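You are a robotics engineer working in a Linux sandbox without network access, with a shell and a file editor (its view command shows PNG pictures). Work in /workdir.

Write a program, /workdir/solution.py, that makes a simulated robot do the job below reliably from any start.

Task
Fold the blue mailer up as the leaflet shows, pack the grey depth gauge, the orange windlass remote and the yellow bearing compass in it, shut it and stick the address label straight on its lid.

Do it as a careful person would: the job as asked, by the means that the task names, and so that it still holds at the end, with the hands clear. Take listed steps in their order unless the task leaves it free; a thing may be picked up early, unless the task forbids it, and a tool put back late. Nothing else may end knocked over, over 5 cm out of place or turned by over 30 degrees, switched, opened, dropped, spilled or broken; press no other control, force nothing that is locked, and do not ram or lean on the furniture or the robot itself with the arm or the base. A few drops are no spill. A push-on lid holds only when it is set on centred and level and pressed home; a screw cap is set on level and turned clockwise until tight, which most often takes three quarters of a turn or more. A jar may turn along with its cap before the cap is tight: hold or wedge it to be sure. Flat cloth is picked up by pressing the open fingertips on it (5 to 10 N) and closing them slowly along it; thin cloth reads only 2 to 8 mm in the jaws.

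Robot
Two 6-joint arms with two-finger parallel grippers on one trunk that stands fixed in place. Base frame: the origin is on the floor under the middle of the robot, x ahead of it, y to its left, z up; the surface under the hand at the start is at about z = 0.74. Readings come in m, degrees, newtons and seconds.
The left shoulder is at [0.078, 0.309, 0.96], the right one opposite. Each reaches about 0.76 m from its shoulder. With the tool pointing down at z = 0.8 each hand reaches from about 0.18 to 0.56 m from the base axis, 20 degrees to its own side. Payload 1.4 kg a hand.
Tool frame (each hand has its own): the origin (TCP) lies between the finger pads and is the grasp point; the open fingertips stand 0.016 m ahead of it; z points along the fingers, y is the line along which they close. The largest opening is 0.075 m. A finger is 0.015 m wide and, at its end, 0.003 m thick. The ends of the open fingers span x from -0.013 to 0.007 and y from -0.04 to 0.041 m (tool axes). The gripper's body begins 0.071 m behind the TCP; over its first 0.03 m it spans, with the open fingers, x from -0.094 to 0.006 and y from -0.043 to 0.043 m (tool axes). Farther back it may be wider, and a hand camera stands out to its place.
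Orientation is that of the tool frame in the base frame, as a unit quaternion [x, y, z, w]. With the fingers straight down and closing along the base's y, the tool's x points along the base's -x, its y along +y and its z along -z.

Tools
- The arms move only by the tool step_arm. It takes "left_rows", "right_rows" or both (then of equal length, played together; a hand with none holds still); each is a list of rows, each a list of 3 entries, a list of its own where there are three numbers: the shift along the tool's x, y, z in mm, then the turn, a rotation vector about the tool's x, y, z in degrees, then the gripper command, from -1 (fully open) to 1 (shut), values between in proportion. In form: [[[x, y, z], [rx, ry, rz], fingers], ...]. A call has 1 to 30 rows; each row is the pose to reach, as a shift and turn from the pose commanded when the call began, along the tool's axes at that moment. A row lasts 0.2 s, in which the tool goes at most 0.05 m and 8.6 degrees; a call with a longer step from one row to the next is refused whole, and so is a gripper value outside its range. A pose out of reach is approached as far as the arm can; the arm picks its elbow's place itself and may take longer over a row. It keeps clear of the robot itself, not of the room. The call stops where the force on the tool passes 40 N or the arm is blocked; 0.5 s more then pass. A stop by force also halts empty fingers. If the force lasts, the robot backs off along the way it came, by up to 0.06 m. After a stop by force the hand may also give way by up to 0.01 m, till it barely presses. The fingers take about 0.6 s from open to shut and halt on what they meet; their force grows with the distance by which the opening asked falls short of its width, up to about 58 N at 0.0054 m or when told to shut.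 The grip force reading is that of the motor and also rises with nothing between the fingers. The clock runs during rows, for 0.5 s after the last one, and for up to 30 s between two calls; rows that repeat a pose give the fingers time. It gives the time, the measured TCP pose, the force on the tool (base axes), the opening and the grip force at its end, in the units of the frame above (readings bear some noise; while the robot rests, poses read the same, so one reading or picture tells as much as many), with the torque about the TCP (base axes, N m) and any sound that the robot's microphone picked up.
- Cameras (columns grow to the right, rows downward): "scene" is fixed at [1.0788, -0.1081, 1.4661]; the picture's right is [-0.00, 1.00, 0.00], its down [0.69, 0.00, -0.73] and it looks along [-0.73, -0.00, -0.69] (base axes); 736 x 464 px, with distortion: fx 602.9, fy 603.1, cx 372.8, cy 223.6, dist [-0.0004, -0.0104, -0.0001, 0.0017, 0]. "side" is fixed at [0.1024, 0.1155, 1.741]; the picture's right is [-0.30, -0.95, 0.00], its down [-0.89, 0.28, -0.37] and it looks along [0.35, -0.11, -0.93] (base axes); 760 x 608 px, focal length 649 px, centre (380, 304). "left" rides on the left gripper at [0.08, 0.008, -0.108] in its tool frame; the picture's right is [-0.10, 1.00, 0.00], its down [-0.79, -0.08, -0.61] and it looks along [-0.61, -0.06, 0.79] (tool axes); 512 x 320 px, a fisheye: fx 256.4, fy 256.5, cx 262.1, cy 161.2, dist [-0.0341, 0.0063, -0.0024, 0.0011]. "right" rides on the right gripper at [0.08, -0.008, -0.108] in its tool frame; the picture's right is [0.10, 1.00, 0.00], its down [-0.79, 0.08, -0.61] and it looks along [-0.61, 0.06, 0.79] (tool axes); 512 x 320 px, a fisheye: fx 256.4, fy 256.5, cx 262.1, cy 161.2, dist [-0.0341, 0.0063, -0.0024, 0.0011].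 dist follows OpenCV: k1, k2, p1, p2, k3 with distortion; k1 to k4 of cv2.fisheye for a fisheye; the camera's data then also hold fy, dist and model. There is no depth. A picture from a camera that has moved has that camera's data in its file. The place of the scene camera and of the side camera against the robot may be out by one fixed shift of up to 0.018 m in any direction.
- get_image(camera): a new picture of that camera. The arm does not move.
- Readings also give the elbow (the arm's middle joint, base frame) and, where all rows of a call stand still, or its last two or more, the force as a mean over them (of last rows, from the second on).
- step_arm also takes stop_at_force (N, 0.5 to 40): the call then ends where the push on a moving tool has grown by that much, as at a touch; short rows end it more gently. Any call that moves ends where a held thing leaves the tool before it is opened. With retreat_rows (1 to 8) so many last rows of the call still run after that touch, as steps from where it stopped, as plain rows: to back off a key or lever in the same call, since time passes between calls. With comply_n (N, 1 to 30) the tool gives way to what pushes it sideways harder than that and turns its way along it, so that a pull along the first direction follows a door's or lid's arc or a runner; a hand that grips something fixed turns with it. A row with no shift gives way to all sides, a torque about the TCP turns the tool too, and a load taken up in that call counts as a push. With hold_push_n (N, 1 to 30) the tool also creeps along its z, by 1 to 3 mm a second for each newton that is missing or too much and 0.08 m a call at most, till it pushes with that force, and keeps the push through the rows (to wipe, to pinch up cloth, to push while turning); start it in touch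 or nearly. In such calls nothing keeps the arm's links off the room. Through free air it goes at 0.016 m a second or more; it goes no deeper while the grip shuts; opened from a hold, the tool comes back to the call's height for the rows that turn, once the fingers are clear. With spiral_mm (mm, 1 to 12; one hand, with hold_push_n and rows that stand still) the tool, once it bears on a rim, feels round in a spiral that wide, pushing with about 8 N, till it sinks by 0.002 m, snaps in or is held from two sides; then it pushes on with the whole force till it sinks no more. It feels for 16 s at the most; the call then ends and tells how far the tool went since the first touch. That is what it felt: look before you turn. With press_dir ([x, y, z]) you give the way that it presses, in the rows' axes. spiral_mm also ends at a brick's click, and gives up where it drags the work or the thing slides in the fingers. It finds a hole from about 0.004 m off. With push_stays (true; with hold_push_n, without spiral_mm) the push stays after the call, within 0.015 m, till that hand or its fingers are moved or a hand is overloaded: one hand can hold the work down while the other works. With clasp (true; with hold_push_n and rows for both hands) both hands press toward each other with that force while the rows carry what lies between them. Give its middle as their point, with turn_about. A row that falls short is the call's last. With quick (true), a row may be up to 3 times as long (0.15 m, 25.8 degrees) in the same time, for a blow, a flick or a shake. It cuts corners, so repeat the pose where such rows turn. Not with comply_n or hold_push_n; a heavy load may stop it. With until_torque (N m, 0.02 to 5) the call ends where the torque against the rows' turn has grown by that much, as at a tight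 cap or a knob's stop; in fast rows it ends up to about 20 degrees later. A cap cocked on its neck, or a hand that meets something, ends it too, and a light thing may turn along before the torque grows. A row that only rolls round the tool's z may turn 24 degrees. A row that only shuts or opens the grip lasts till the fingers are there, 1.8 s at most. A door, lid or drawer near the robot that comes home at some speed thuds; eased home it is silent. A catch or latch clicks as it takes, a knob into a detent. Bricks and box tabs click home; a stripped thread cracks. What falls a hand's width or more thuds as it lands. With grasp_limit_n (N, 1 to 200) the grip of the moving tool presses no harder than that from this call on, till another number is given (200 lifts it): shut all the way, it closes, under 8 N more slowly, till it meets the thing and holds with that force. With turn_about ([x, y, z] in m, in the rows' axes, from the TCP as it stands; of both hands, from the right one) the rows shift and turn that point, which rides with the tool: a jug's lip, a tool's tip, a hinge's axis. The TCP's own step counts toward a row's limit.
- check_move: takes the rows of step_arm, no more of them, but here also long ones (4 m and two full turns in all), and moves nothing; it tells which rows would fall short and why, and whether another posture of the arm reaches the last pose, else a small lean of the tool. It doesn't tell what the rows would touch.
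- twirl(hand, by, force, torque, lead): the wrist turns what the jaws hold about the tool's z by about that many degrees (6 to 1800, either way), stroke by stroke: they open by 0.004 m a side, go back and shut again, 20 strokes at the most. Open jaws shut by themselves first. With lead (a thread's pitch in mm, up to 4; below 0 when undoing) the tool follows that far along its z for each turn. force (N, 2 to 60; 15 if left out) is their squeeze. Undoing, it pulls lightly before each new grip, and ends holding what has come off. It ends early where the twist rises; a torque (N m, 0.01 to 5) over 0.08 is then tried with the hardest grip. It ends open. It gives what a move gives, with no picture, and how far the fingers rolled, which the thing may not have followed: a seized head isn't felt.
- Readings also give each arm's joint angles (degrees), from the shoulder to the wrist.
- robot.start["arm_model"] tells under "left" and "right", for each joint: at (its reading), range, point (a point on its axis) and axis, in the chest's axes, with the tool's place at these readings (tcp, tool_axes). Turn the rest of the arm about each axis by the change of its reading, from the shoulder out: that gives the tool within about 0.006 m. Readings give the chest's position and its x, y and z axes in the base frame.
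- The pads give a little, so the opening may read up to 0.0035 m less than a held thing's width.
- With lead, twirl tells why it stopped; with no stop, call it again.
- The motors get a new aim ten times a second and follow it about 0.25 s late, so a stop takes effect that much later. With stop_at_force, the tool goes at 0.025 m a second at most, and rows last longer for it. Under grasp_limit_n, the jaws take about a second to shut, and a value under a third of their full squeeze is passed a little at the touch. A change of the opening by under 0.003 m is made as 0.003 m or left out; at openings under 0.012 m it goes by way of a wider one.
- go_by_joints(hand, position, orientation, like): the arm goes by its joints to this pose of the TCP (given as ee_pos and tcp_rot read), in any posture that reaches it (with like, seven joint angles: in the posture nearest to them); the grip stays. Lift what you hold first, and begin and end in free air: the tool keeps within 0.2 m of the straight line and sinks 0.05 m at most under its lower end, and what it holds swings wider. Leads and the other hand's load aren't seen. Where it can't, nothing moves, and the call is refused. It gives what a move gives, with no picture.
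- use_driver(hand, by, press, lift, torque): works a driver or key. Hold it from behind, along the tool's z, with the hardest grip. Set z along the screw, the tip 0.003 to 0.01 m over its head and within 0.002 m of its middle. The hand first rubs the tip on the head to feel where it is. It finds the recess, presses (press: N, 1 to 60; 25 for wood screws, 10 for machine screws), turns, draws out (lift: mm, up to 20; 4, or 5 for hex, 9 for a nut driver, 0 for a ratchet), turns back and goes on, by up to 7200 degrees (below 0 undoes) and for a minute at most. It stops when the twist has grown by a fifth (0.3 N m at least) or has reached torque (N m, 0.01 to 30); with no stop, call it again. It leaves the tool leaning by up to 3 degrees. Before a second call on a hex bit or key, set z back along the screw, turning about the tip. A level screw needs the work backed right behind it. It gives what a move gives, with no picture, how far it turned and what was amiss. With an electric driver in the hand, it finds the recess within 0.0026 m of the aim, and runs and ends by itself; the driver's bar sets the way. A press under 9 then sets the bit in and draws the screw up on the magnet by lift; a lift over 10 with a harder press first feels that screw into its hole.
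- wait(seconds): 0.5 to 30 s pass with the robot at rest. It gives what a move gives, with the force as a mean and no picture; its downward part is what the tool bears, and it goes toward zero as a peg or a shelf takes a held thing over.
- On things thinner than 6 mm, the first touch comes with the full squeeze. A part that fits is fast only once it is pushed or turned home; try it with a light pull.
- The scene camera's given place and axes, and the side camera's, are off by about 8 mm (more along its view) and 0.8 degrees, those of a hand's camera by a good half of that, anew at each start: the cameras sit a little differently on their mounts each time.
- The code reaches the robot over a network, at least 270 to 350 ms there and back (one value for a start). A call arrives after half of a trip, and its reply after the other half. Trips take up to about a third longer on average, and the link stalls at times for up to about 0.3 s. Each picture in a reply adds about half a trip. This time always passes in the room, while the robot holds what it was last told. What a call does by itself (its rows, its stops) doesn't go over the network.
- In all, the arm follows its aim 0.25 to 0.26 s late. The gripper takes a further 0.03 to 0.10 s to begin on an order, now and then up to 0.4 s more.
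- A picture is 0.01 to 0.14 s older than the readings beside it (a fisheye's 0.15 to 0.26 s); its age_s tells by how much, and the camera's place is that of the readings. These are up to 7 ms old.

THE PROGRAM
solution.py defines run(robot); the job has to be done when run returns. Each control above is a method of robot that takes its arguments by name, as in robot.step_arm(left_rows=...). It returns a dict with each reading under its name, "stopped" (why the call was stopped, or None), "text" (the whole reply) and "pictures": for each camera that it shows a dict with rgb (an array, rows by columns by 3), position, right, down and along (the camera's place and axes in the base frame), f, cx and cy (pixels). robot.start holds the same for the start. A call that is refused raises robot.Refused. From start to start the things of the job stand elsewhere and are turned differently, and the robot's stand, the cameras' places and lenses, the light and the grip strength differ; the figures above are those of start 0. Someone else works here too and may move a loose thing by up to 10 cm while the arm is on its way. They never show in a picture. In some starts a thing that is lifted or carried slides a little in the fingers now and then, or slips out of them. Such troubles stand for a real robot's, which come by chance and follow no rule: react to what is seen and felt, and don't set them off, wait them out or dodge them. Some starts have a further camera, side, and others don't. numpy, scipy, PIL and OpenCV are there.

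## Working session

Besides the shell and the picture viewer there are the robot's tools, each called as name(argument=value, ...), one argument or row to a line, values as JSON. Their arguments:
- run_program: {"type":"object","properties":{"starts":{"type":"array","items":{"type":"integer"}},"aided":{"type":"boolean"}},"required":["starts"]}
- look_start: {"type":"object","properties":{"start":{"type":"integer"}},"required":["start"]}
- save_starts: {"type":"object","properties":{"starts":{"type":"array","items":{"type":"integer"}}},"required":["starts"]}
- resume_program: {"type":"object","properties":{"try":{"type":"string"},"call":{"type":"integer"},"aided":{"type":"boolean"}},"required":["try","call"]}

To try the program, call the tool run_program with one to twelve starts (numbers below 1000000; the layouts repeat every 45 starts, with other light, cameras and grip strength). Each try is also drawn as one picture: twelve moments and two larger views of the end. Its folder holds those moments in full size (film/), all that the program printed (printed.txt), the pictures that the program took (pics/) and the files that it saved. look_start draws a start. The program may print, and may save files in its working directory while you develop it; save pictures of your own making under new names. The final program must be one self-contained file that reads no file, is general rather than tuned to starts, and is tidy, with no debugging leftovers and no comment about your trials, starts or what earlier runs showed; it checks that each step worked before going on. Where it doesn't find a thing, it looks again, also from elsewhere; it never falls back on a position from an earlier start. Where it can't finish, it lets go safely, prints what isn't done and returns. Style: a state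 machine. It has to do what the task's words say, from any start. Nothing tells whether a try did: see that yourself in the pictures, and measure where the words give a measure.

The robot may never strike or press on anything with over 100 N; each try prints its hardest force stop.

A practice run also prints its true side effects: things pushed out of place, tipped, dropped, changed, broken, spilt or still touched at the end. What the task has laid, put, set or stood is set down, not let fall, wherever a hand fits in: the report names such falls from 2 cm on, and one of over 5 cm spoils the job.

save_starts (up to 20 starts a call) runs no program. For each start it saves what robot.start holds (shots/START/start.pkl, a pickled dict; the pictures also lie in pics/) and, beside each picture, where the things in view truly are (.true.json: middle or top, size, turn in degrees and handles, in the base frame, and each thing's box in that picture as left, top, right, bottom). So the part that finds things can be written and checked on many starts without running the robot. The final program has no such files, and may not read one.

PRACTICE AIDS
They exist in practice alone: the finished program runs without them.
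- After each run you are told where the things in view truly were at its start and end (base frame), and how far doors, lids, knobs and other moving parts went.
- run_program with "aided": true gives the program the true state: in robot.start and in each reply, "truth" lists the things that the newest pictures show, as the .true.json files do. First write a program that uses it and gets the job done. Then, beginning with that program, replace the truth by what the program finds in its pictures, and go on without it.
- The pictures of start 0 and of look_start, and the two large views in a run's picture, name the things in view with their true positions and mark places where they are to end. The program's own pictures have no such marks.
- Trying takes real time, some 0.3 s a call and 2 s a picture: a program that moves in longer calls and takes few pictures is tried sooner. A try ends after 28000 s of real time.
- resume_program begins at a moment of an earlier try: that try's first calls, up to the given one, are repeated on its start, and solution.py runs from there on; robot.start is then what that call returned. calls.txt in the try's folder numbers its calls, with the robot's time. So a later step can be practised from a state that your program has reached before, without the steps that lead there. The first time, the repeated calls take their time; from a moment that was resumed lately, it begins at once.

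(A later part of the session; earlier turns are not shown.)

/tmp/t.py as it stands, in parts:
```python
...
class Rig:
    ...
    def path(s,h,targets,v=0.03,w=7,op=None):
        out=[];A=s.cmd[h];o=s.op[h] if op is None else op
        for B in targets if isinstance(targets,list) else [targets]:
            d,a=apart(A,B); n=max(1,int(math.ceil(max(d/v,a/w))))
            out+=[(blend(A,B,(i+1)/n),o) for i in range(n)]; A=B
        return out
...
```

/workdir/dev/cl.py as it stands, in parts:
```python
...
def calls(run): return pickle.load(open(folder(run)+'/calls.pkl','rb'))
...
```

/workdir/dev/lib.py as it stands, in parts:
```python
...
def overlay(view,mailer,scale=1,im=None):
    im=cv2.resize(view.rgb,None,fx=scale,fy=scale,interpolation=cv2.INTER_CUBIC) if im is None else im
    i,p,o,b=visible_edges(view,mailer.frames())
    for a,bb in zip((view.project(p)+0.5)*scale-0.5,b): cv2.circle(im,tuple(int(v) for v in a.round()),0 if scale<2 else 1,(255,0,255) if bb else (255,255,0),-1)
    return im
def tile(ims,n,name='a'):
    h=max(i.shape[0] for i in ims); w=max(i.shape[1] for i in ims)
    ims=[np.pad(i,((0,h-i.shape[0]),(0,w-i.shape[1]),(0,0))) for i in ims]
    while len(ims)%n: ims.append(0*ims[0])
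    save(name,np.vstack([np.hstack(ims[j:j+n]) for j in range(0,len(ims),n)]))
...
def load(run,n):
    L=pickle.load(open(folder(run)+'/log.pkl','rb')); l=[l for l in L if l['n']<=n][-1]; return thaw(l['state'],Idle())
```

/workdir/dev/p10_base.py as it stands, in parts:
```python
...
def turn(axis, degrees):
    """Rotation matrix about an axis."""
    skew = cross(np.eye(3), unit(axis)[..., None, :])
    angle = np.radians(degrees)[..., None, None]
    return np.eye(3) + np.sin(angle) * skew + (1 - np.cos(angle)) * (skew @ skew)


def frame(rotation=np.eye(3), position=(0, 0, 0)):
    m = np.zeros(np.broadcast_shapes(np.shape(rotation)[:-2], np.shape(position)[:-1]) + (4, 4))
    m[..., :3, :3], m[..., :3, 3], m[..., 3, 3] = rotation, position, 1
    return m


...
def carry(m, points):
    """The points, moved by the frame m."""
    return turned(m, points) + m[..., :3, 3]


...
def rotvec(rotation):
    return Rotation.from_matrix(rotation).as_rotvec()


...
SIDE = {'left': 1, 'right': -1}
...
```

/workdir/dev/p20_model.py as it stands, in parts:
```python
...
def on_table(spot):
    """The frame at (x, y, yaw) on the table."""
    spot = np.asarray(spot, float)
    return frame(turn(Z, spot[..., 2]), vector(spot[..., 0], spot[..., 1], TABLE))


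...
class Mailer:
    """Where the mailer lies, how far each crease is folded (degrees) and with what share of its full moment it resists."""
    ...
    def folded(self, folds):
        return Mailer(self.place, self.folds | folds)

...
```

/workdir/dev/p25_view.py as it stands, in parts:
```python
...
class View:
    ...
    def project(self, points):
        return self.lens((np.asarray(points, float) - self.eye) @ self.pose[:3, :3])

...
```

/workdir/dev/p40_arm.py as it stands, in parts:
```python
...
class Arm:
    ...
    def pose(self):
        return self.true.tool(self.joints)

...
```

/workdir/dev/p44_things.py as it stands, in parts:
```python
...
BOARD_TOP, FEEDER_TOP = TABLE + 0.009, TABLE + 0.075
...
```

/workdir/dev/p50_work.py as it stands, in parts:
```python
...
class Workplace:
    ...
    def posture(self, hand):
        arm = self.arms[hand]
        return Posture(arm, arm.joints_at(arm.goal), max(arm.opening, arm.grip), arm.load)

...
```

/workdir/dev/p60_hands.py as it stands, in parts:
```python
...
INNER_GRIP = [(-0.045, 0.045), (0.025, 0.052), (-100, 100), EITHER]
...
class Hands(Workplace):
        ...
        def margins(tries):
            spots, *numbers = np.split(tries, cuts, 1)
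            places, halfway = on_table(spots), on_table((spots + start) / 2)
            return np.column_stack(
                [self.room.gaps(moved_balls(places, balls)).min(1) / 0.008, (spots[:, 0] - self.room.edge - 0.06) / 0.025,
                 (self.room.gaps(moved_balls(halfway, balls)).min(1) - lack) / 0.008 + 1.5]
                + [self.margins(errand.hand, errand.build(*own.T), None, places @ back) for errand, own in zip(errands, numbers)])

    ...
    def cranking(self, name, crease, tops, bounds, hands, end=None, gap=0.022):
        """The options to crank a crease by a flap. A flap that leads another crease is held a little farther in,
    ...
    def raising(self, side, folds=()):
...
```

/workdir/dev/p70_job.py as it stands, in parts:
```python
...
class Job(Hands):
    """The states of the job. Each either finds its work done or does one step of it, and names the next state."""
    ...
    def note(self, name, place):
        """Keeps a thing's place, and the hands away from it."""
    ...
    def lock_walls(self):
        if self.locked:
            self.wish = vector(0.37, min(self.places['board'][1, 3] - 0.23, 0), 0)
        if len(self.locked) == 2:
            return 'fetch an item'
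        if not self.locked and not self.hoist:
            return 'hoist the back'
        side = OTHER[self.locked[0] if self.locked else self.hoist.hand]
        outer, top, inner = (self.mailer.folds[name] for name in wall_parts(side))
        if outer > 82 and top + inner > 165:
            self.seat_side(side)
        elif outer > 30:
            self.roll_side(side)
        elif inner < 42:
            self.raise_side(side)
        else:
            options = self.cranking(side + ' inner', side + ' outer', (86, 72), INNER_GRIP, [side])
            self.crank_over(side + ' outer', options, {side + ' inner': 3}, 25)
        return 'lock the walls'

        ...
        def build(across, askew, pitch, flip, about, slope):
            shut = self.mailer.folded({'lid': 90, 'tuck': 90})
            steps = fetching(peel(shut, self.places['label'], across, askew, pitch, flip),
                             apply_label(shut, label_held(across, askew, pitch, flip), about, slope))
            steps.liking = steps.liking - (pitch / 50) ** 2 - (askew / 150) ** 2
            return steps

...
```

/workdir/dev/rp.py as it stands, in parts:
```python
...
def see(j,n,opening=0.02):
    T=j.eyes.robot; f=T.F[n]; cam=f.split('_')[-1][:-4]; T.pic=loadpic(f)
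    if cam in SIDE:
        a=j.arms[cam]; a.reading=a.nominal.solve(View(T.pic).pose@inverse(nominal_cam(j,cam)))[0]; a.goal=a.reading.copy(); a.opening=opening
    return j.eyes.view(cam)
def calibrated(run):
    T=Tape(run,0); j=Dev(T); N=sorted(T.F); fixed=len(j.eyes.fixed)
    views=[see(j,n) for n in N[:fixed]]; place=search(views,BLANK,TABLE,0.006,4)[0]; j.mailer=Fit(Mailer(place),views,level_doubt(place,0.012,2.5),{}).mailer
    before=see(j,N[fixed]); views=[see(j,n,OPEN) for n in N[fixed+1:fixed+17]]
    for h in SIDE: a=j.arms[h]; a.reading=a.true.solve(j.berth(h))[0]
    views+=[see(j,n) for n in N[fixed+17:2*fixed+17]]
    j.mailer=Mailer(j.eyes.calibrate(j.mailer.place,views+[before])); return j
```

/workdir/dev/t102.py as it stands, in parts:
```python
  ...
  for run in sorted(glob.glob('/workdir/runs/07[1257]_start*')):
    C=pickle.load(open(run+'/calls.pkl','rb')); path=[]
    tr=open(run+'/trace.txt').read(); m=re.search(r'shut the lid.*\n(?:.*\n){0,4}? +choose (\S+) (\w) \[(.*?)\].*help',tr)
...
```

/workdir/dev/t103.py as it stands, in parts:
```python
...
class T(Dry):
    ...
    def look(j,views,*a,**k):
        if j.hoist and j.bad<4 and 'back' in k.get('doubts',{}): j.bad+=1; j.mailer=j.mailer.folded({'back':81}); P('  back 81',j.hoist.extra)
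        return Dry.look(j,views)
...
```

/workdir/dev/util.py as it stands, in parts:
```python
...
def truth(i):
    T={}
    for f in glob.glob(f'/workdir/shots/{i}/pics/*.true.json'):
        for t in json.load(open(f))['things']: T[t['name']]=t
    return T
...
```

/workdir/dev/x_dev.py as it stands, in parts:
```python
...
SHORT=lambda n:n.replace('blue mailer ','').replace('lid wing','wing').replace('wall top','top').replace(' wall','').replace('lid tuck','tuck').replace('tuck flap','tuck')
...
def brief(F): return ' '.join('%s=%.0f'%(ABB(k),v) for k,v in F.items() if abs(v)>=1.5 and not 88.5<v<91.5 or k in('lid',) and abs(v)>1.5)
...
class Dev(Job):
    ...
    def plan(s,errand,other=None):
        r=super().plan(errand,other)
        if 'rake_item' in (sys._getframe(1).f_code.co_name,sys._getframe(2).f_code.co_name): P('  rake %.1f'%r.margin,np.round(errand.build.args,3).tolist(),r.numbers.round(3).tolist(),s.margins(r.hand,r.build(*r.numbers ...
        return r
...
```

View /workdir/v/a.png

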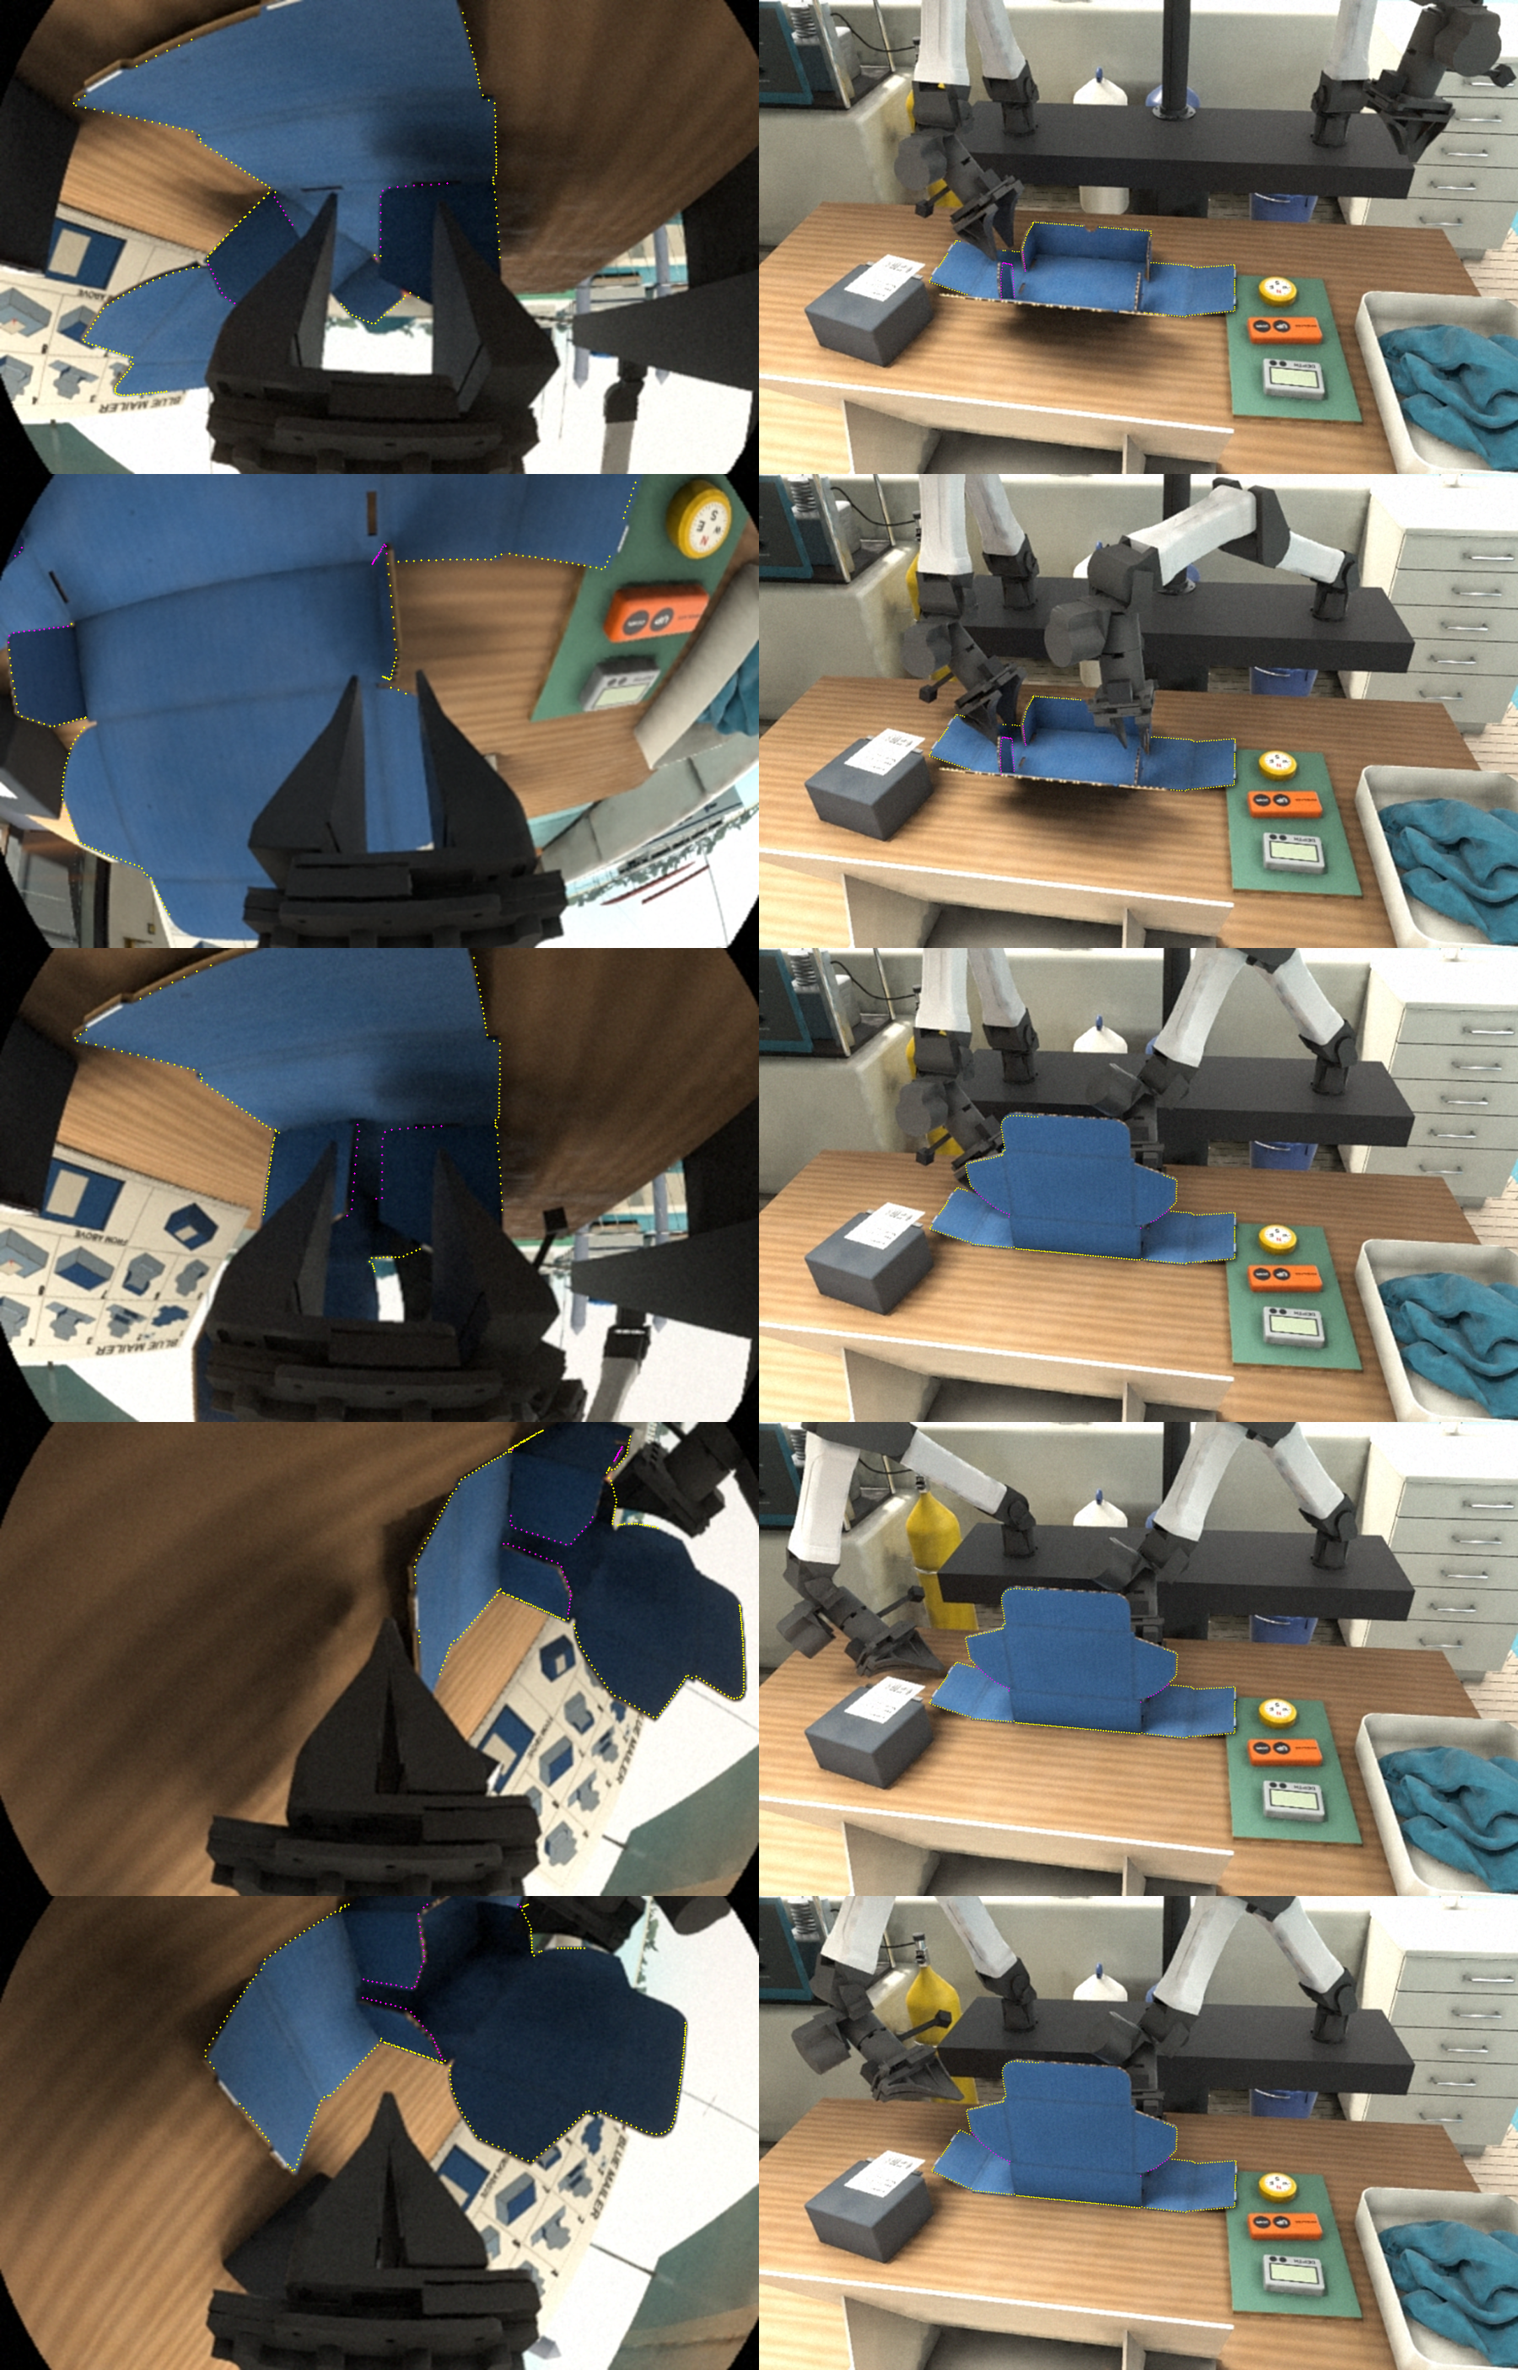

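```bash
cd /workdir/dev; cat > t105.py <<'EOF'
from rp import *
j=calibrated('078_start118')
F={'back':88,'front':87,'right front ear':87,'left front ear':87,'right back ear':80,'left back ear':88,'right inner':18,'left inner':13}
j.mailer=Mailer(on_table((.381,-.118,-2.5)),F)
TH=pickle.load(open('things.pkl','rb')); B,m,L,q,c=TH[28]; t=truth(28)['address label']
j.note('board',B); j.note('leaflet',L); j.note('label',frame(turn(Z,t['yaw']+90),(*t['centre'][:2],FEEDER_TOP))); j.room.edge=pickle.load(open('edges.pkl','rb'))[28]
see(j,563); oth=j.posture('left')
for n in (577,599,612,631,652,664,678):
    see(j,n,0); p=j.arms['right'].pose; print(n,p[:3,3].round(3),'z',p[:3,2].round(2),'x',p[:3,0].round(2))
see(j,572)
for inner in (18,25,30,34,42):
    j.mailer=j.mailer.folded({'right inner':inner})
    e=j.plan(j.raising('right'),oth); M=e(); print(inner,'push %.2f'%e.margin,e.numbers.round(3),j.margins('right',e.build(*e.numbers[:,None]),oth)[0].round(1),M['hover'][0].pose[:3,3].round(3),M['hover'][0].pose[:3,2].round(2))
    for (o,) in j.cranking('right inner','right outer',(86,72),INNER_GRIP,['right']):
        e=j.plan(o,oth); print('   crank %.2f'%e.margin,e.numbers.round(3),j.margins('right',e.build(*e.numbers[:,None]),oth)[0].round(1))
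EOF
export OMP_NUM_THREADS=1 OPENBLAS_NUM_THREADS=1; time python3 t105.py; grep -h -B1 -A4 "outer=" ../runs/07[0-7]_start*/trace.txt | grep "look.*Router=\|look.*Louter=" | cut -c1-110 | awk '{print $(NF-3),$(NF-2),$(NF-1),$NF, $8,$9}' | head -5; grep -ho "[LR]outer=[-0-9?]* [LR]inner=[-0-9?]*" ../runs/0[67]*_start*/trace.txt | tr '\n' ';'
```

```text
577 [ 0.331 -0.389  0.773] z [ 0.26  0.74 -0.62] x [-0.94  0.34  0.01]
599 [ 0.341 -0.378  0.777] z [ 0.38  0.76 -0.53] x [-0.9   0.43 -0.03]
612 [ 0.335 -0.379  0.777] z [ 0.35  0.73 -0.59] x [-0.86  0.5   0.1 ]
631 [ 0.331 -0.378  0.779] z [ 0.29  0.72 -0.63] x [-0.88  0.45  0.12]
652 [ 0.341 -0.378  0.785] z [ 0.33  0.65 -0.68] x [-0.74  0.63  0.24]
664 [ 0.342 -0.378  0.786] z [ 0.5   0.55 -0.67] x [-0.42  0.83  0.36]
678 [ 0.325 -0.378  0.782] z [ 0.24  0.8  -0.54] x [-0.97  0.17 -0.17]
RbkE 87/92 Louter 45/88 Louter=46? Linner=21?
RbkE 87/92 Louter 45/88 Louter=45? Linner=22
RbkE 87/92 Louter 45/48 Louter=46? Linner=22?
Louter 45/48 Linner 23/20 Louter=46? Linner=23
Rinner=26? | Router 45/87 Router=45 Rinner=26?
Louter=52 Linner=74;Louter=41 Linner=86;Louter=46 Linner=13?;Louter=44 Linner=19?;Louter=45 Linner=16;Louter=86 Linner=15;Router=47 Rinner=20;Router=86 Rinner=20;Louter=46? Linner=21?;Louter=45? Linner=22;Louter=46? Linner=22?;Louter=46? Linner=23;Router=45 Rinner=26?;Router=46 Rinner=24;Louter=47 Linner=14?;Louter=46 Linner=17;Router=45? Rinner=23?;Router=46 Rinner=22;Louter=46? Linner=16;Louter=44 Linner=19;Louter=86 Linner=16;Router=45 Rinner=22;Louter=46? Linner=23?;Louter=47 Linner=21;Router=45 Rinner=22;Router=46 Linner=99;Router=47 Rinner=22?;Router=46 Rinner=22;Router=87 Linner=11;Louter=45? Linner=16?;Louter=48 Linner=15;Louter=88 Linner=15;Louter=43? Linner=21?;Louter=42 Linner=23;Louter=52 Linner=34?;Louter=51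 Linner=35;Louter=52 Linner=34?;Louter=51 Linner=36;Louter=49 Linner=64?;Louter=49 Linner=62?;Louter=49 Linner=65?;Louter=51 Linner=66?;Louter=52 Linner=66?;Louter=52 Linner=35?;Louter=49 Linner=33?;Louter=51 Linner=35;Louter=53 Linner=38?;Louter=52 Linner=35;Louter=53 Linner=32?;Louter=52 Linner=34?;Louter=51 Linner=34;Louter=48 Linner=64?;Louter=48 Linner=64?;Louter=48? Linner=65?;Louter=51? Linner=64?;Louter=51? Linner=65;Louter=52 Linner=34?;Louter=51 Linner=34;Louter=52 Linner=28?;Louter=52 Linner=35;Louter=51 Linner=33?;Louter=52 Linner=35;Louter=54 Linner=31?;Louter=51 Linner=31?;Louter=51 Linner=32;Louter=54 Linner=33?;Louter=52 Linner=32?;Louter=52 Linner=32?;Louter=51 Linner=36?;Louter=51 Linner=31?;Louter=51 Linner=32?;Louter=51 Linner=31?;Louter=51 Linner=32;Louter=56 Linner=37?;Louter=51 Linner=33?;Louter=51 Linner=33?;Louter=51 Linner=32?;Louter=55 Linner=37?;Louter=51 Linner=33?;Louter=52 Linner=34;Louter=60 Linner=54?;Louter=51 Linner=27?;Louter=50 Linner=31?;Louter=50 Linner=33?;Louter=51 Linner=41?;Louter=51 Linner=31?;Louter=51 Linner=34?;Louter=51 Linner=34?;Louter=54 Linner=35?;Louter=51 Linner=34?;Louter=52 Linner=36?;Louter=51 Linner=35?;Louter=52 Linner=27?;Louter=53 Linner=38?;Louter=51 Linner=35?;Louter=51 Linner=35?;Louter=52 Linner=29?;Louter=51 Linner=32?;Louter=51 Linner=32?;Louter=51 Linner=31?;Louter=56 Linner=52?;Louter=51 Linner=36?;Louter=51 Linner=34;Louter=54 Linner=43?;Louter=52 Linner=37?;Louter=51 Linner=34?;Louter=51 Linner=34;Louter=44 Linner=16?;Louter=43 Linner=18;Router=45 Rinner=21;Louter=45 Linner=18;Louter=52 Linner=19?;Louter=52 Linner=23?;Louter=52 Linner=23?;Louter=51 Linner=19?;Louter=51 Linner=22?;Louter=51 Linner=27?;Louter=51 Linner=27?;Louter=51 Linner=25?;Louter=51 Linner=28;Louter=51 Linner=29?;Louter=51 Linner=27?;Louter=51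 Linner=28?;Louter=51 Linner=29;Louter=51 Linner=28?;Louter=51 Linner=27;Louter=49 Linner=21?;Louter=49? Linner=21?;Louter=36? Linner=98?;Louter=37? Linner=6?;Louter=49 Linner=53;Louter=49 Linner=53;Louter=46 Linner=17?;Louter=45 Linner=19;Router=45 Rinner=22;Louter=46 Linner=18?;Louter=46 Linner=16;Router=47 Rinner=19;Louter=45 Linner=22;Louter=85 Linner=22;Louter=91 Linner=98?;Louter=90 Linner=38?;Louter=91 Linner=103?;Louter=91 Linner=98;Louter=91 Linner=97?;Louter=90 Linner=98?;Louter=90 Linner=98?;Louter=90 Linner=98?;Louter=90 Linner=97?;Louter=89 Linner=98?;Louter=89 Linner=97?;Louter=90 Linner=97?;Louter=90 Linner=95?;Louter=90 Linner=94?;Louter=90 Linner=94?;Louter=91? Linner=92?;Louter=49? Linner=35?;Louter=51? Linner=32?;Louter=54? Linner=93?;Louter=52? Linner=33?;Louter=52 Linner=65;Louter=50 Linner=34?;Louter=51? Linner=33?;Louter=51 Linner=33?;Louter=51 Linner=33?;Louter=52 Linner=65;Louter=53 Linner=64?;Louter=53 Linner=65?;Louter=52 Linner=65?;Louter=52 Linner=64?;Louter=51 Linner=64?;Louter=52 Linner=60;Louter=52 Linner=65?;Louter=53? Linner=65?;Louter=52 Linner=65?;Louter=52 Linner=65?;Louter=51 Linner=66?;Louter=78 Linner=64;Louter=52 Linner=65;Louter=52 Linner=65;Louter=78 Linner=64;Louter=90 Linner=98?;Louter=89 Linner=98?;Louter=89 Linner=98?;Louter=89 Linner=99?;Router=48? Rinner=15?;Router=46 Rinner=18?;Router=46? Rinner=18?;Router=46? Rinner=19?;Louter=45 Linner=25;Router=45 Rinner=22;Router=47 Linner=98;Louter=47 Linner=16?;Louter=45 Linner=19;Router=45 Rinner=24;Router=85 Linner=95;Louter=47? Linner=21;Louter=45 Linner=24;Louter=86 Linner=20;Router=47 Rinner=16?;Router=45 Rinner=20;Router=85 Rinner=17;Louter=46? Linner=14?;Louter=44 Linner=18;Router=45 Rinner=23;Router=87 Rinner=18;Louter=46 Linner=15?;Louter=46 Linner=16;Louter=87 Linner=14;Router=48?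 Rinner=24?;Router=46 Rinner=26?;Router=46 Rinner=26?;Router=46 Rinner=24;Router=47 Rinner=24;Louter=46? Linner=19?;Louter=44 Linner=22;Louter=86 Linner=19;Router=44 Rinner=22;Louter=45 Linner=27;Router=46? Rinner=14?;Router=48 Rinner=14;Router=88 Rinner=14;Louter=48? Linner=19?;Louter=45? Linner=24;Louter=45 Linner=23?;Louter=45 Linner=23;Router=48 Rinner=16?;Router=45 Rinner=21;Louter=48 Linner=22?;Louter=48 Linner=22;Router=48? Rinner=17?;Router=45? Rinner=23?;Router=46? Rinner=22?;Router=46 Rinner=22;Louter=47? Linner=23?;Louter=46? Linner=24;Louter=46 Linner=24;Router=43 Rinner=19;Louter=45? Linner=19?;Louter=44 Linner=21;Router=49? Rinner=17?;Router=49? Rinner=18?;Router=49? Rinner=17?;Router=49? Rinner=17?;Louter=44 Linner=18?;Louter=44 Linner=19;Router=43? Rinner=18?;Router=46 Rinner=22?;Router=45 Rinner=23;Router=47 Linner=97;Router=43 Rinner=19?;Router=43 Rinner=17;Louter=47? Linner=19?;Louter=48? Linner=21?;Louter=47 Linner=20;Louter=47 Linner=20;Louter=45 Linner=17;Router=44 Rinner=18;Router=85 Rinner=16;Louter=44 Linner=26?;Louter=44 Linner=23;Router=46 Rinner=19;Louter=50? Linner=5?;Louter=45? Linner=18;Louter=44? Linner=18;Louter=44? Linner=18;Router=46 Rinner=22;Router=86 Linner=99;Louter=45? Linner=15?;Louter=45 Linner=17;Louter=47 Linner=15;Router=44 Rinner=23?;Router=45 Rinner=25;Louter=46 Linner=19;Router=-1 Rinner=19?;Router=-1 Rinner=18?;Router=-1 Rinner=18;Router=44 Rinner=23;Louter=41? Linner=16?;Louter=42 Linner=24;Router=44? Rinner=22?;Router=45 Rinner=20?;Router=45? Rinner=21?;Router=45 Rinner=20?;Louter=44 Linner=19;Louter=85 Linner=17;Router=48? Rinner=25?;Router=47 Rinner=22;Louter=45? Linner=18?;Louter=43 Linner=21;Router=45 Rinner=18;Louter=44 Linner=22;Router=43 Rinner=27?;Router=43 Rinner=26;Louter=2? Linner=17?;Louter=2? Linner=16?;Louter=0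 Linner=17?;Louter=1 Linner=19;Louter=47 Linner=23;Router=42? Rinner=17?;Router=44 Rinner=23;Louter=45? Linner=13?;Louter=45 Linner=18;Router=48 Rinner=18?;Router=48? Rinner=14?;Router=47 Rinner=20;Louter=45 Linner=20?;Louter=45 Linner=19;Louter=86 Rinner=18;Router=45? Rinner=22?;Router=45 Rinner=23;Louter=44 Linner=17?;Louter=45 Linner=17;Louter=85 Rinner=15;Router=44 Rinner=22?;Router=44 Rinner=22;Router=83 Rinner=20;Router=45? Rinner=20?;Router=44 Rinner=22;Louter=50 Linner=18?;Louter=47 Linner=22;Louter=46 Linner=19?;Louter=45 Linner=21;Router=47 Rinner=18?;Router=46 Rinner=21?;Router=46 Rinner=21;Louter=45 Linner=22;Router=45 Rinner=19?;Router=44 Rinner=21;Louter=44? Linner=19?;Louter=44 Linner=23;Louter=46 Linner=19;Router=47 Rinner=18;Router=86 Rinner=20;Router=46? Rinner=25;Router=46 Rinner=25;Louter=44 Linner=21;Louter=84 Linner=20;Louter=47 Linner=22?;Louter=46 Linner=22;Router=45 Rinner=26;Louter=43? Linner=23?;Louter=42 Linner=24;Router=44? Rinner=19?;Router=46? Rinner=21;Router=46 Rinner=21;Louter=44 Linner=18?;Louter=44 Linner=18;Router=44 Rinner=19;Louter=44 Linner=23?;Louter=45 Linner=22;Router=42? Rinner=30?;Router=45? Rinner=24?;Router=44? Rinner=23?;Router=44? Rinner=23?;Router=45 Rinner=17;Louter=45 Linner=23;Traceback (most recent call last):
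  File "/workdir/dev/t105.py", line 13, in <module>
    e=j.plan(j.raising('right'),oth); M=e(); print(inner,'push %.2f'%e.margin,e.numbers.round(3),j.margins('right',e.build(*e.numbers[:,None]),oth)[0].round(1),M['hover'][0].pose[:3,3].round(3),M['hover'][0].pose[:3,2].round(2))
  File "/workdir/dev/x_dev.py", line 65, in plan
    if 'rake_item' in (sys._getframe(1).f_code.co_name,sys._getframe(2).f_code.co_name): P('  rake %.1f'%r.margin,np.round(errand.build.args,3).tolist(),r.numbers.round(3).tolist(),s.margins(r.hand,r.build(*r.numbers[:,None]))[0].round(1))
                                                       ~~~~~~~~~~~~~^^^
ValueError: call stack is not deep enough

real	0m11.094s
user	0m10.816s
sys	0m0.224s
```

```bash
cd /workdir/dev; sed -i 's/j\.plan(/Job.plan(j,/g; /^for n in (577/,+1d' t105.py; export OMP_NUM_THREADS=1 OPENBLAS_NUM_THREADS=1; time python3 t105.py
```

```text
18 push 1.09 [ -0.008   0.017 -27.652 -54.646  -1.669 -30.389 -51.047  -0.267] [3.3 1.5 2.  1.1 1.1 2.  1.6 1.5] [ 0.342 -0.384  0.768] [ 0.43  0.69 -0.58]
   crank 1.09 [  0.022   0.05  -42.287   0.451] [1.6 1.6 1.7 1.5 1.1 2.  1.5 1.6]
   crank 1.52 [ -0.034   0.049 -12.063   0.586] [1.6 1.9 2.  1.6 1.5 2.  1.6 1.9]
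25 push 0.92 [ -0.027   0.021 -94.465  14.467  30.736 -93.846  12.945  21.952] [1.6 2.  2.  1.9 0.9 2.  1.4 0.9] [ 0.351 -0.38   0.786] [-0.15  0.53 -0.83]
   crank 1.40 [  0.03    0.049 -48.163   0.732] [1.9 1.6 1.6 1.9 1.5 2.  1.6 1.4]
   crank 1.62 [  0.02    0.049 -38.263   0.745] [2.2 1.6 2.  1.6 2.  1.7 1.7 1.6]
30 push 0.91 [ -0.005   0.02  -63.63  -36.243  22.539 -59.59  -31.931  -7.425] [2.8 2.  2.  1.9 1.6 2.  1.3 0.9] [ 0.348 -0.379  0.786] [ 0.34  0.57 -0.74]
   crank 0.90 [  0.035   0.049 -49.869   0.764] [1.8 1.9 0.9 1.6 1.7 2.  1.6 1.3]
   crank 1.55 [  0.025   0.05  -43.716   0.762] [2.2 1.6 2.  1.6 2.  2.  1.6 1.5]
34 push 0.91 [ -0.025   0.018 -91.324  15.332  32.974 -94.35    7.672  24.651] [1.8 2.  2.  1.6 1.6 2.  1.4 0.9] [ 0.354 -0.376  0.794] [-0.19  0.56 -0.81]
   crank 0.19 [  0.043   0.052 -53.146   0.541] [1.7 2.  0.2 1.2 1.6 2.  1.1 1.5]
   crank 1.49 [  0.026   0.05  -45.462   0.756] [2.  1.6 2.  1.7 2.  2.  1.6 1.5]
42 push 1.56 [ -0.022   0.018 -52.48  -52.79   24.257 -57.21  -58.     34.217] [2.5 1.9 2.  1.8 1.6 2.  1.6 1.6] [ 0.332 -0.374  0.79 ] [ 0.36  0.75 -0.55]
   crank -0.35 [  0.015   0.051 -62.908   1.   ] [-0.3 -0.3 -0.4 -0.3  0.4  1.8  1.3  0.9]
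   crank 1.42 [  0.03    0.049 -47.537   0.866] [1.9 1.7 1.8 1.9 2.  2.  1.6 1.4]
real	0m40.145s
user	0m39.877s
sys	0m0.202s
```

```bash
cd /workdir/dev; cat > t106.py <<'EOF'
from rp import *
import sys
j=calibrated('078_start118')
for h,a in j.arms.items(): print(h,'mount',(1000*a.mount[:3,3]).round(1),np.degrees(rotvec(a.mount[:3,:3])).round(2))
F={'back':88,'front':87,'right front ear':87,'left front ear':87,'right back ear':80,'left back ear':88,'right inner':18,'left inner':13}
j.mailer=Mailer(on_table((.381,-.118,-2.5)),F); ims=[]
tips=np.array([(x,y,z) for x,z in((.007,.016),(-.005,.016),(.007,-.018),(-.021,0),(-.041,-.02)) for y in(-.003,.003)])
for n in (577,586,599,606,612,664):
    V=[see(j,n,0),see(j,n+1)]; f=Job.look(j,V,.005,2,ranges={'right inner':(0,80)}); print(n,f.quality,brief(f.mailer.folds))
    for v in f.views:
        P_=v.project(carry(j.arms['right'].pose,tips)); c=P_[:4].mean(0).round().astype(int); r=36 if v.camera=='scene' else 72; s=360//(2*r)*1
        im=overlay(v,f.mailer,s*1); 
        for p in (P_+.5)*s-.5: cv2.circle(im,tuple(int(q) for q in p),2,(255,0,0),-1)
        ims.append(cv2.resize(gam(im[max((c[1]-r)*s,0):(c[1]+r)*s,(c[0]-r)*s:(c[0]+r)*s]),(360,360)))
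tile(ims,4)
EOF
export OMP_NUM_THREADS=1 OPENBLAS_NUM_THREADS=1; time python3 t106.py
```

```text
left mount [ 0.1 -1.6 -3.1] [-0.4   0.15  0.16]
right mount [-0.5  0.5 -1.6] [0.32 0.46 0.46]
577 0.6825633383010432 fr=87 LfrE=87 LbkE=88 Linner=13 RfrE=87 RbkE=80 Rinner=15
586 0.7257318952234206 fr=87 LfrE=87 LbkE=88 Linner=13 RfrE=87 RbkE=80 Rinner=25
599 0.7062818336162988 fr=87 LfrE=87 LbkE=88 Linner=13 RfrE=87 RbkE=79 Rinner=25
606 0.7214983713355049 fr=87 LfrE=87 LbkE=88 Linner=14 RfrE=87 RbkE=79 Rinner=25
612 0.7019400352733686 fr=87 LfrE=87 LbkE=88 Linner=14 RfrE=87 RbkE=79 Rinner=27
664 0.7397540983606558 fr=87 tuck=2 LfrE=87 LbkE=88 Louter=-2 Linner=14 RfrE=87 RbkE=79 Rinner=31
real	0m16.668s
user	0m16.293s
sys	0m0.309s
```

View /workdir/v/a.png

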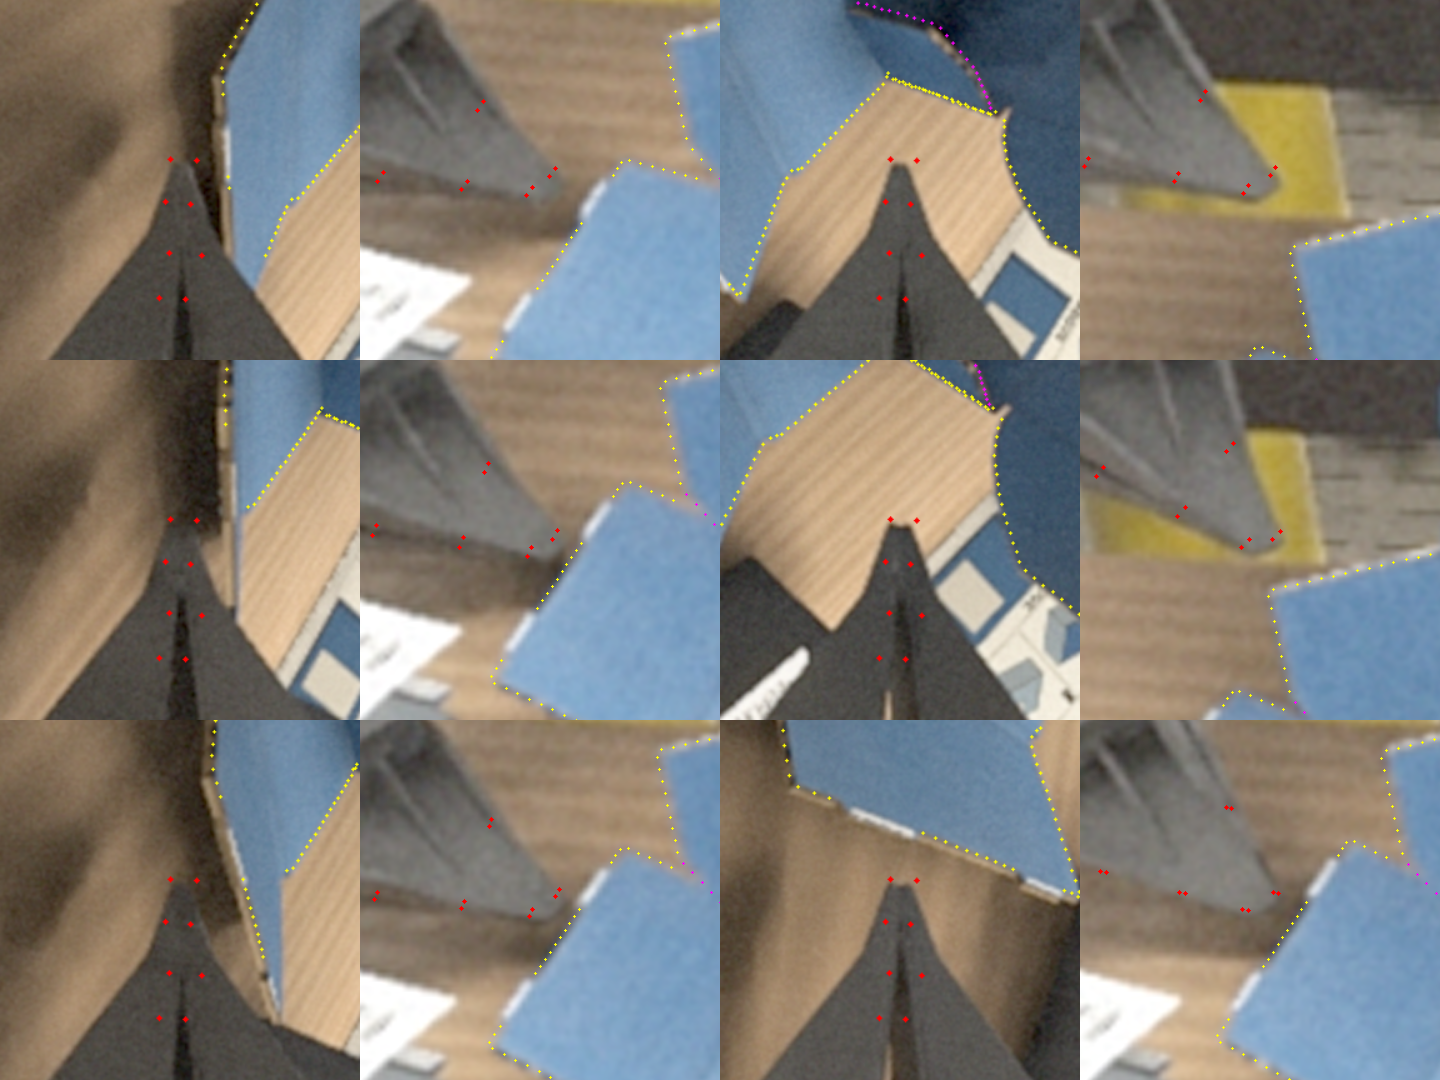

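```bash
cd /workdir/dev; cat > t107.py <<'EOF'
from lib import *
for run in sorted(glob.glob('/workdir/runs/0[67]*_start*')):
    if not os.path.exists(run+'/calls.pkl'): continue
    C=pickle.load(open(run+'/calls.pkl','rb')); T={}; out=[]; cur=None
    for c in C:
        if c.get('truth'): T.update({SHORT(t['name']):t['now'] for t in c['truth'] if 'now' in t})
        st=c.get('stack',[])
        if 'raise_side' in st:
            if cur is None: cur=dict(T); cur['log']=[]
            if 'begin' in st: cur.update(T)
            else: cur['log'].append({k:T.get(k) for k in T if 'outer' in k or 'inner' in k})
        elif cur:
            out.append(cur); cur=None
    for o in out:
        if not o['log']: continue
        for s in SIDE:
            mx=max(l.get(s+' outer') or 0 for l in o['log']); mi=max(l.get(s+' inner') or 0 for l in o['log'])
            if (o.get(s+' outer') or 0)<30 and (mx>5 or mi>(o.get(s+' inner') or 0)+3):
                print(run[-12:].replace('start',''),s[0],'back %.0f ears %.0f %.0f inner %.0f'%tuple(o.get(k,-1) for k in('back',s+' front ear',s+' back ear',s+' inner')),'-> max outer %.0f inner %.0f'%(mx,mi), '<<<' if mx<80 else '')
EOF
export OMP_NUM_THREADS=1 OPENBLAS_NUM_THREADS=1; python3 t107.py | sort -k7n | head -50; grep -l "Router=-1\|Louter=2" ../runs/0[67]*_start*/trace.txt
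```

```text
s/064_5 l back -1 ears -1 -1 inner -1 -> max outer 85 inner 24 
s/064_5 r back -1 ears -1 -1 inner -1 -> max outer 0 inner 18 <<<
s/064_5 r back 90 ears 86 89 inner 18 -> max outer 86 inner 30 
../runs/063_start8/trace.txt
../runs/072_start21/trace.txt
../runs/072_start33/trace.txt
```

```bash
cd /workdir/dev; ls ../runs/072_start21; for r in 072_start21 072_start33; do grep -B7 -A8 "Router=-1\|Louter=2? " ../runs/$r/trace.txt | cut -c1-230 | head -32; echo; done; python3 - <<'EOF'
import pickle,collections
C=pickle.load(open('/workdir/runs/072_start21/calls.pkl','rb')); print(C[500].keys(), C[500]['stack'])
print(collections.Counter(tuple(c['stack'][:3]) for c in C if 'lock_walls' in c['stack']))
EOF
```

```text
calls.pkl
calls.txt
cp.pkl
film.png
log.pkl
printed.txt
solution.py
trace.txt
# 595 lock the walls t1292 cpu217 | Linner=96 Ltop=83 fr=83 RfrE=87 Rinner=18
  choose 0.8 r [-0.031, 0.018, -89.345, -1.157, 29.243, -64.695, -10.279, 12.888]  help 1.2 [-0.04, 0.02, -15.39, -0.43] 3s
   604 look ls q0.74 (0.382 -0.068 -17)  | 
   607 grasp l 9.2
   613 look rs q0.73 (0.380 -0.069 -17)  | 
  !! 618 stopped in row 3 (right hand): the force on the tool passed its limit at 40 N (the readings are from after the stop); the commanded pose is now the measured one ["right joints allow a turn about the tool's z of: [40.0, -7
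  SETBACK 618 stopped in row 3 (right hand): the force on the tool passed its limit at 40 N (the readings are from after the stop); the commanded pose is now the measured one lock_walls/raise_side/move/play
   627 look rs q0.80 (0.383 -0.067 -17) Router=-1 Rinner=19? | 
   629 look rs q0.80 (0.383 -0.067 -17) Router=-1 Rinner=18? | 
   632 look rsr q0.75 (0.383 -0.066 -17) Router=-1 Rinner=18 | 
# 632 lock the walls t1372 cpu227 | Linner=97 Ltop=83 fr=88 RfrE=87 Rinner=18
  choose 0.8 r [-0.011, 0.021, -66.025, -20.902, 27.119, -68.067, -5.048, 16.588]  help 1.1 [-0.04, 0.02, -15.43, -0.16] 3s
   637 look ls q0.75 (0.383 -0.068 -17)  | 
   641 grasp l 9.1
   646 look rs q0.74 (0.381 -0.070 -17)  | 
   653 held Router=85.1 Rinner=30.4 l op 9.1 lag 5.2 F [ 0. -0. 12.] r op 0.0 lag 1.6 F [-2. -1.  0.]
   657 look rs q0.75 (0.382 -0.069 -17) Router=44 Rinner=23 | Router 44/85 Rinner 23/20
# 657 lock the walls t1425 cpu232 | Linner=97 Router=85 Ltop=83 fr=88 Rinner=20

   447 look rs q0.75 (0.391 -0.192 4)  | 
   454 grasp r 1.9
   459 look ls q0.79 (0.387 -0.193 3)  | bk 89/41 RbkE 91/97
# 459 lock the walls t988 cpu208 | fr=86 RfrE=86 LfrE=86 bk=41 RbkE=97 Rinner=16 Linner=18
   464 look ls q0.74 (0.387 -0.195 3)  | RbkE 91/97
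  !! 466 stopped in row 3 (left hand): the force on the tool passed its limit at 40 N (the readings are from after the stop); the commanded pose is now the measured one ["left joints allow a turn about the tool's z of: [160.0, -80
  SETBACK 466 stopped in row 3 (left hand): the force on the tool passed its limit at 40 N (the readings are from after the stop); the commanded pose is now the measured one lock_walls/raise_side/move/play
   473 look ls q0.77 (0.388 -0.192 3) Louter=2? Linner=17? | RbkE 91/97
   475 look ls q0.77 (0.388 -0.192 3) Louter=2? Linner=16? | RbkE 92/97
   477 look lsl q0.76 (0.389 -0.192 3) Louter=0 Linner=17? | RbkE 92/97 Linner 16/19
   479 look lsll q0.76 (0.388 -0.192 3) Louter=1 Linner=19 | RbkE 92/97
# 479 lock the walls t1034 cpu220 | fr=86 RfrE=86 LfrE=86 RbkE=97 Rinner=16 Linner=19
   484 look ls q0.73 (0.387 -0.194 3)  | RbkE 92/97
   492 held Louter=89.2 Linner=28.1 l op 0.0 lag 1.5 F [-1.  2.  0.] r op 1.9 lag 6.7 F [-0.  1.  8.]
   495 look ls q0.75 (0.387 -0.196 5) Louter=47 Linner=23 | Louter 47/89 RbkE 92/99 Linner 23/20
# 495 lock the walls t1066 cpu224 | fr=86 RfrE=86 RbkE=99 Rinner=16 Linner=20
   501 look ls q0.77 (0.385 -0.195 5)  | RbkE 92/99 Linner 24/20

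dict_keys(['n', 'tool', 'stack', 'line', 't', 'stopped', 'args', 'rows', 'arms', 'place']) ['play', 'follow', 'roll_side', 'lock_walls', 'drive', 'run', '<module>', '_run_code']
Counter({('play', 'follow', 'roll_side'): 39, ('play', 'move', 'roll_side'): 14, ('play', 'move', 'travel'): 13, ('play', 'settle', 'travel'): 12, ('play', 'settle', 'arrive'): 11, ('play', 'move', 'raise_side'): 9, ('play', 'move', 'arrive'): 8, ('play', 'move', 'grasp'): 6, ('play', 'move', 'let_go'): 3, ('play', 'move', 'begin'): 3, ('wait', '_spy_wait', 'raise_side'): 2, ('wait', '_spy_wait', 'roll_side'): 2, ('play', 'move', 'slide'): 2, ('play', 'play', 'follow'): 1, ('anchor', 'travel', 'park'): 1, ('anchor', 'travel', 'arrive'): 1, ('play', 'settle', 'slide'): 1})
```

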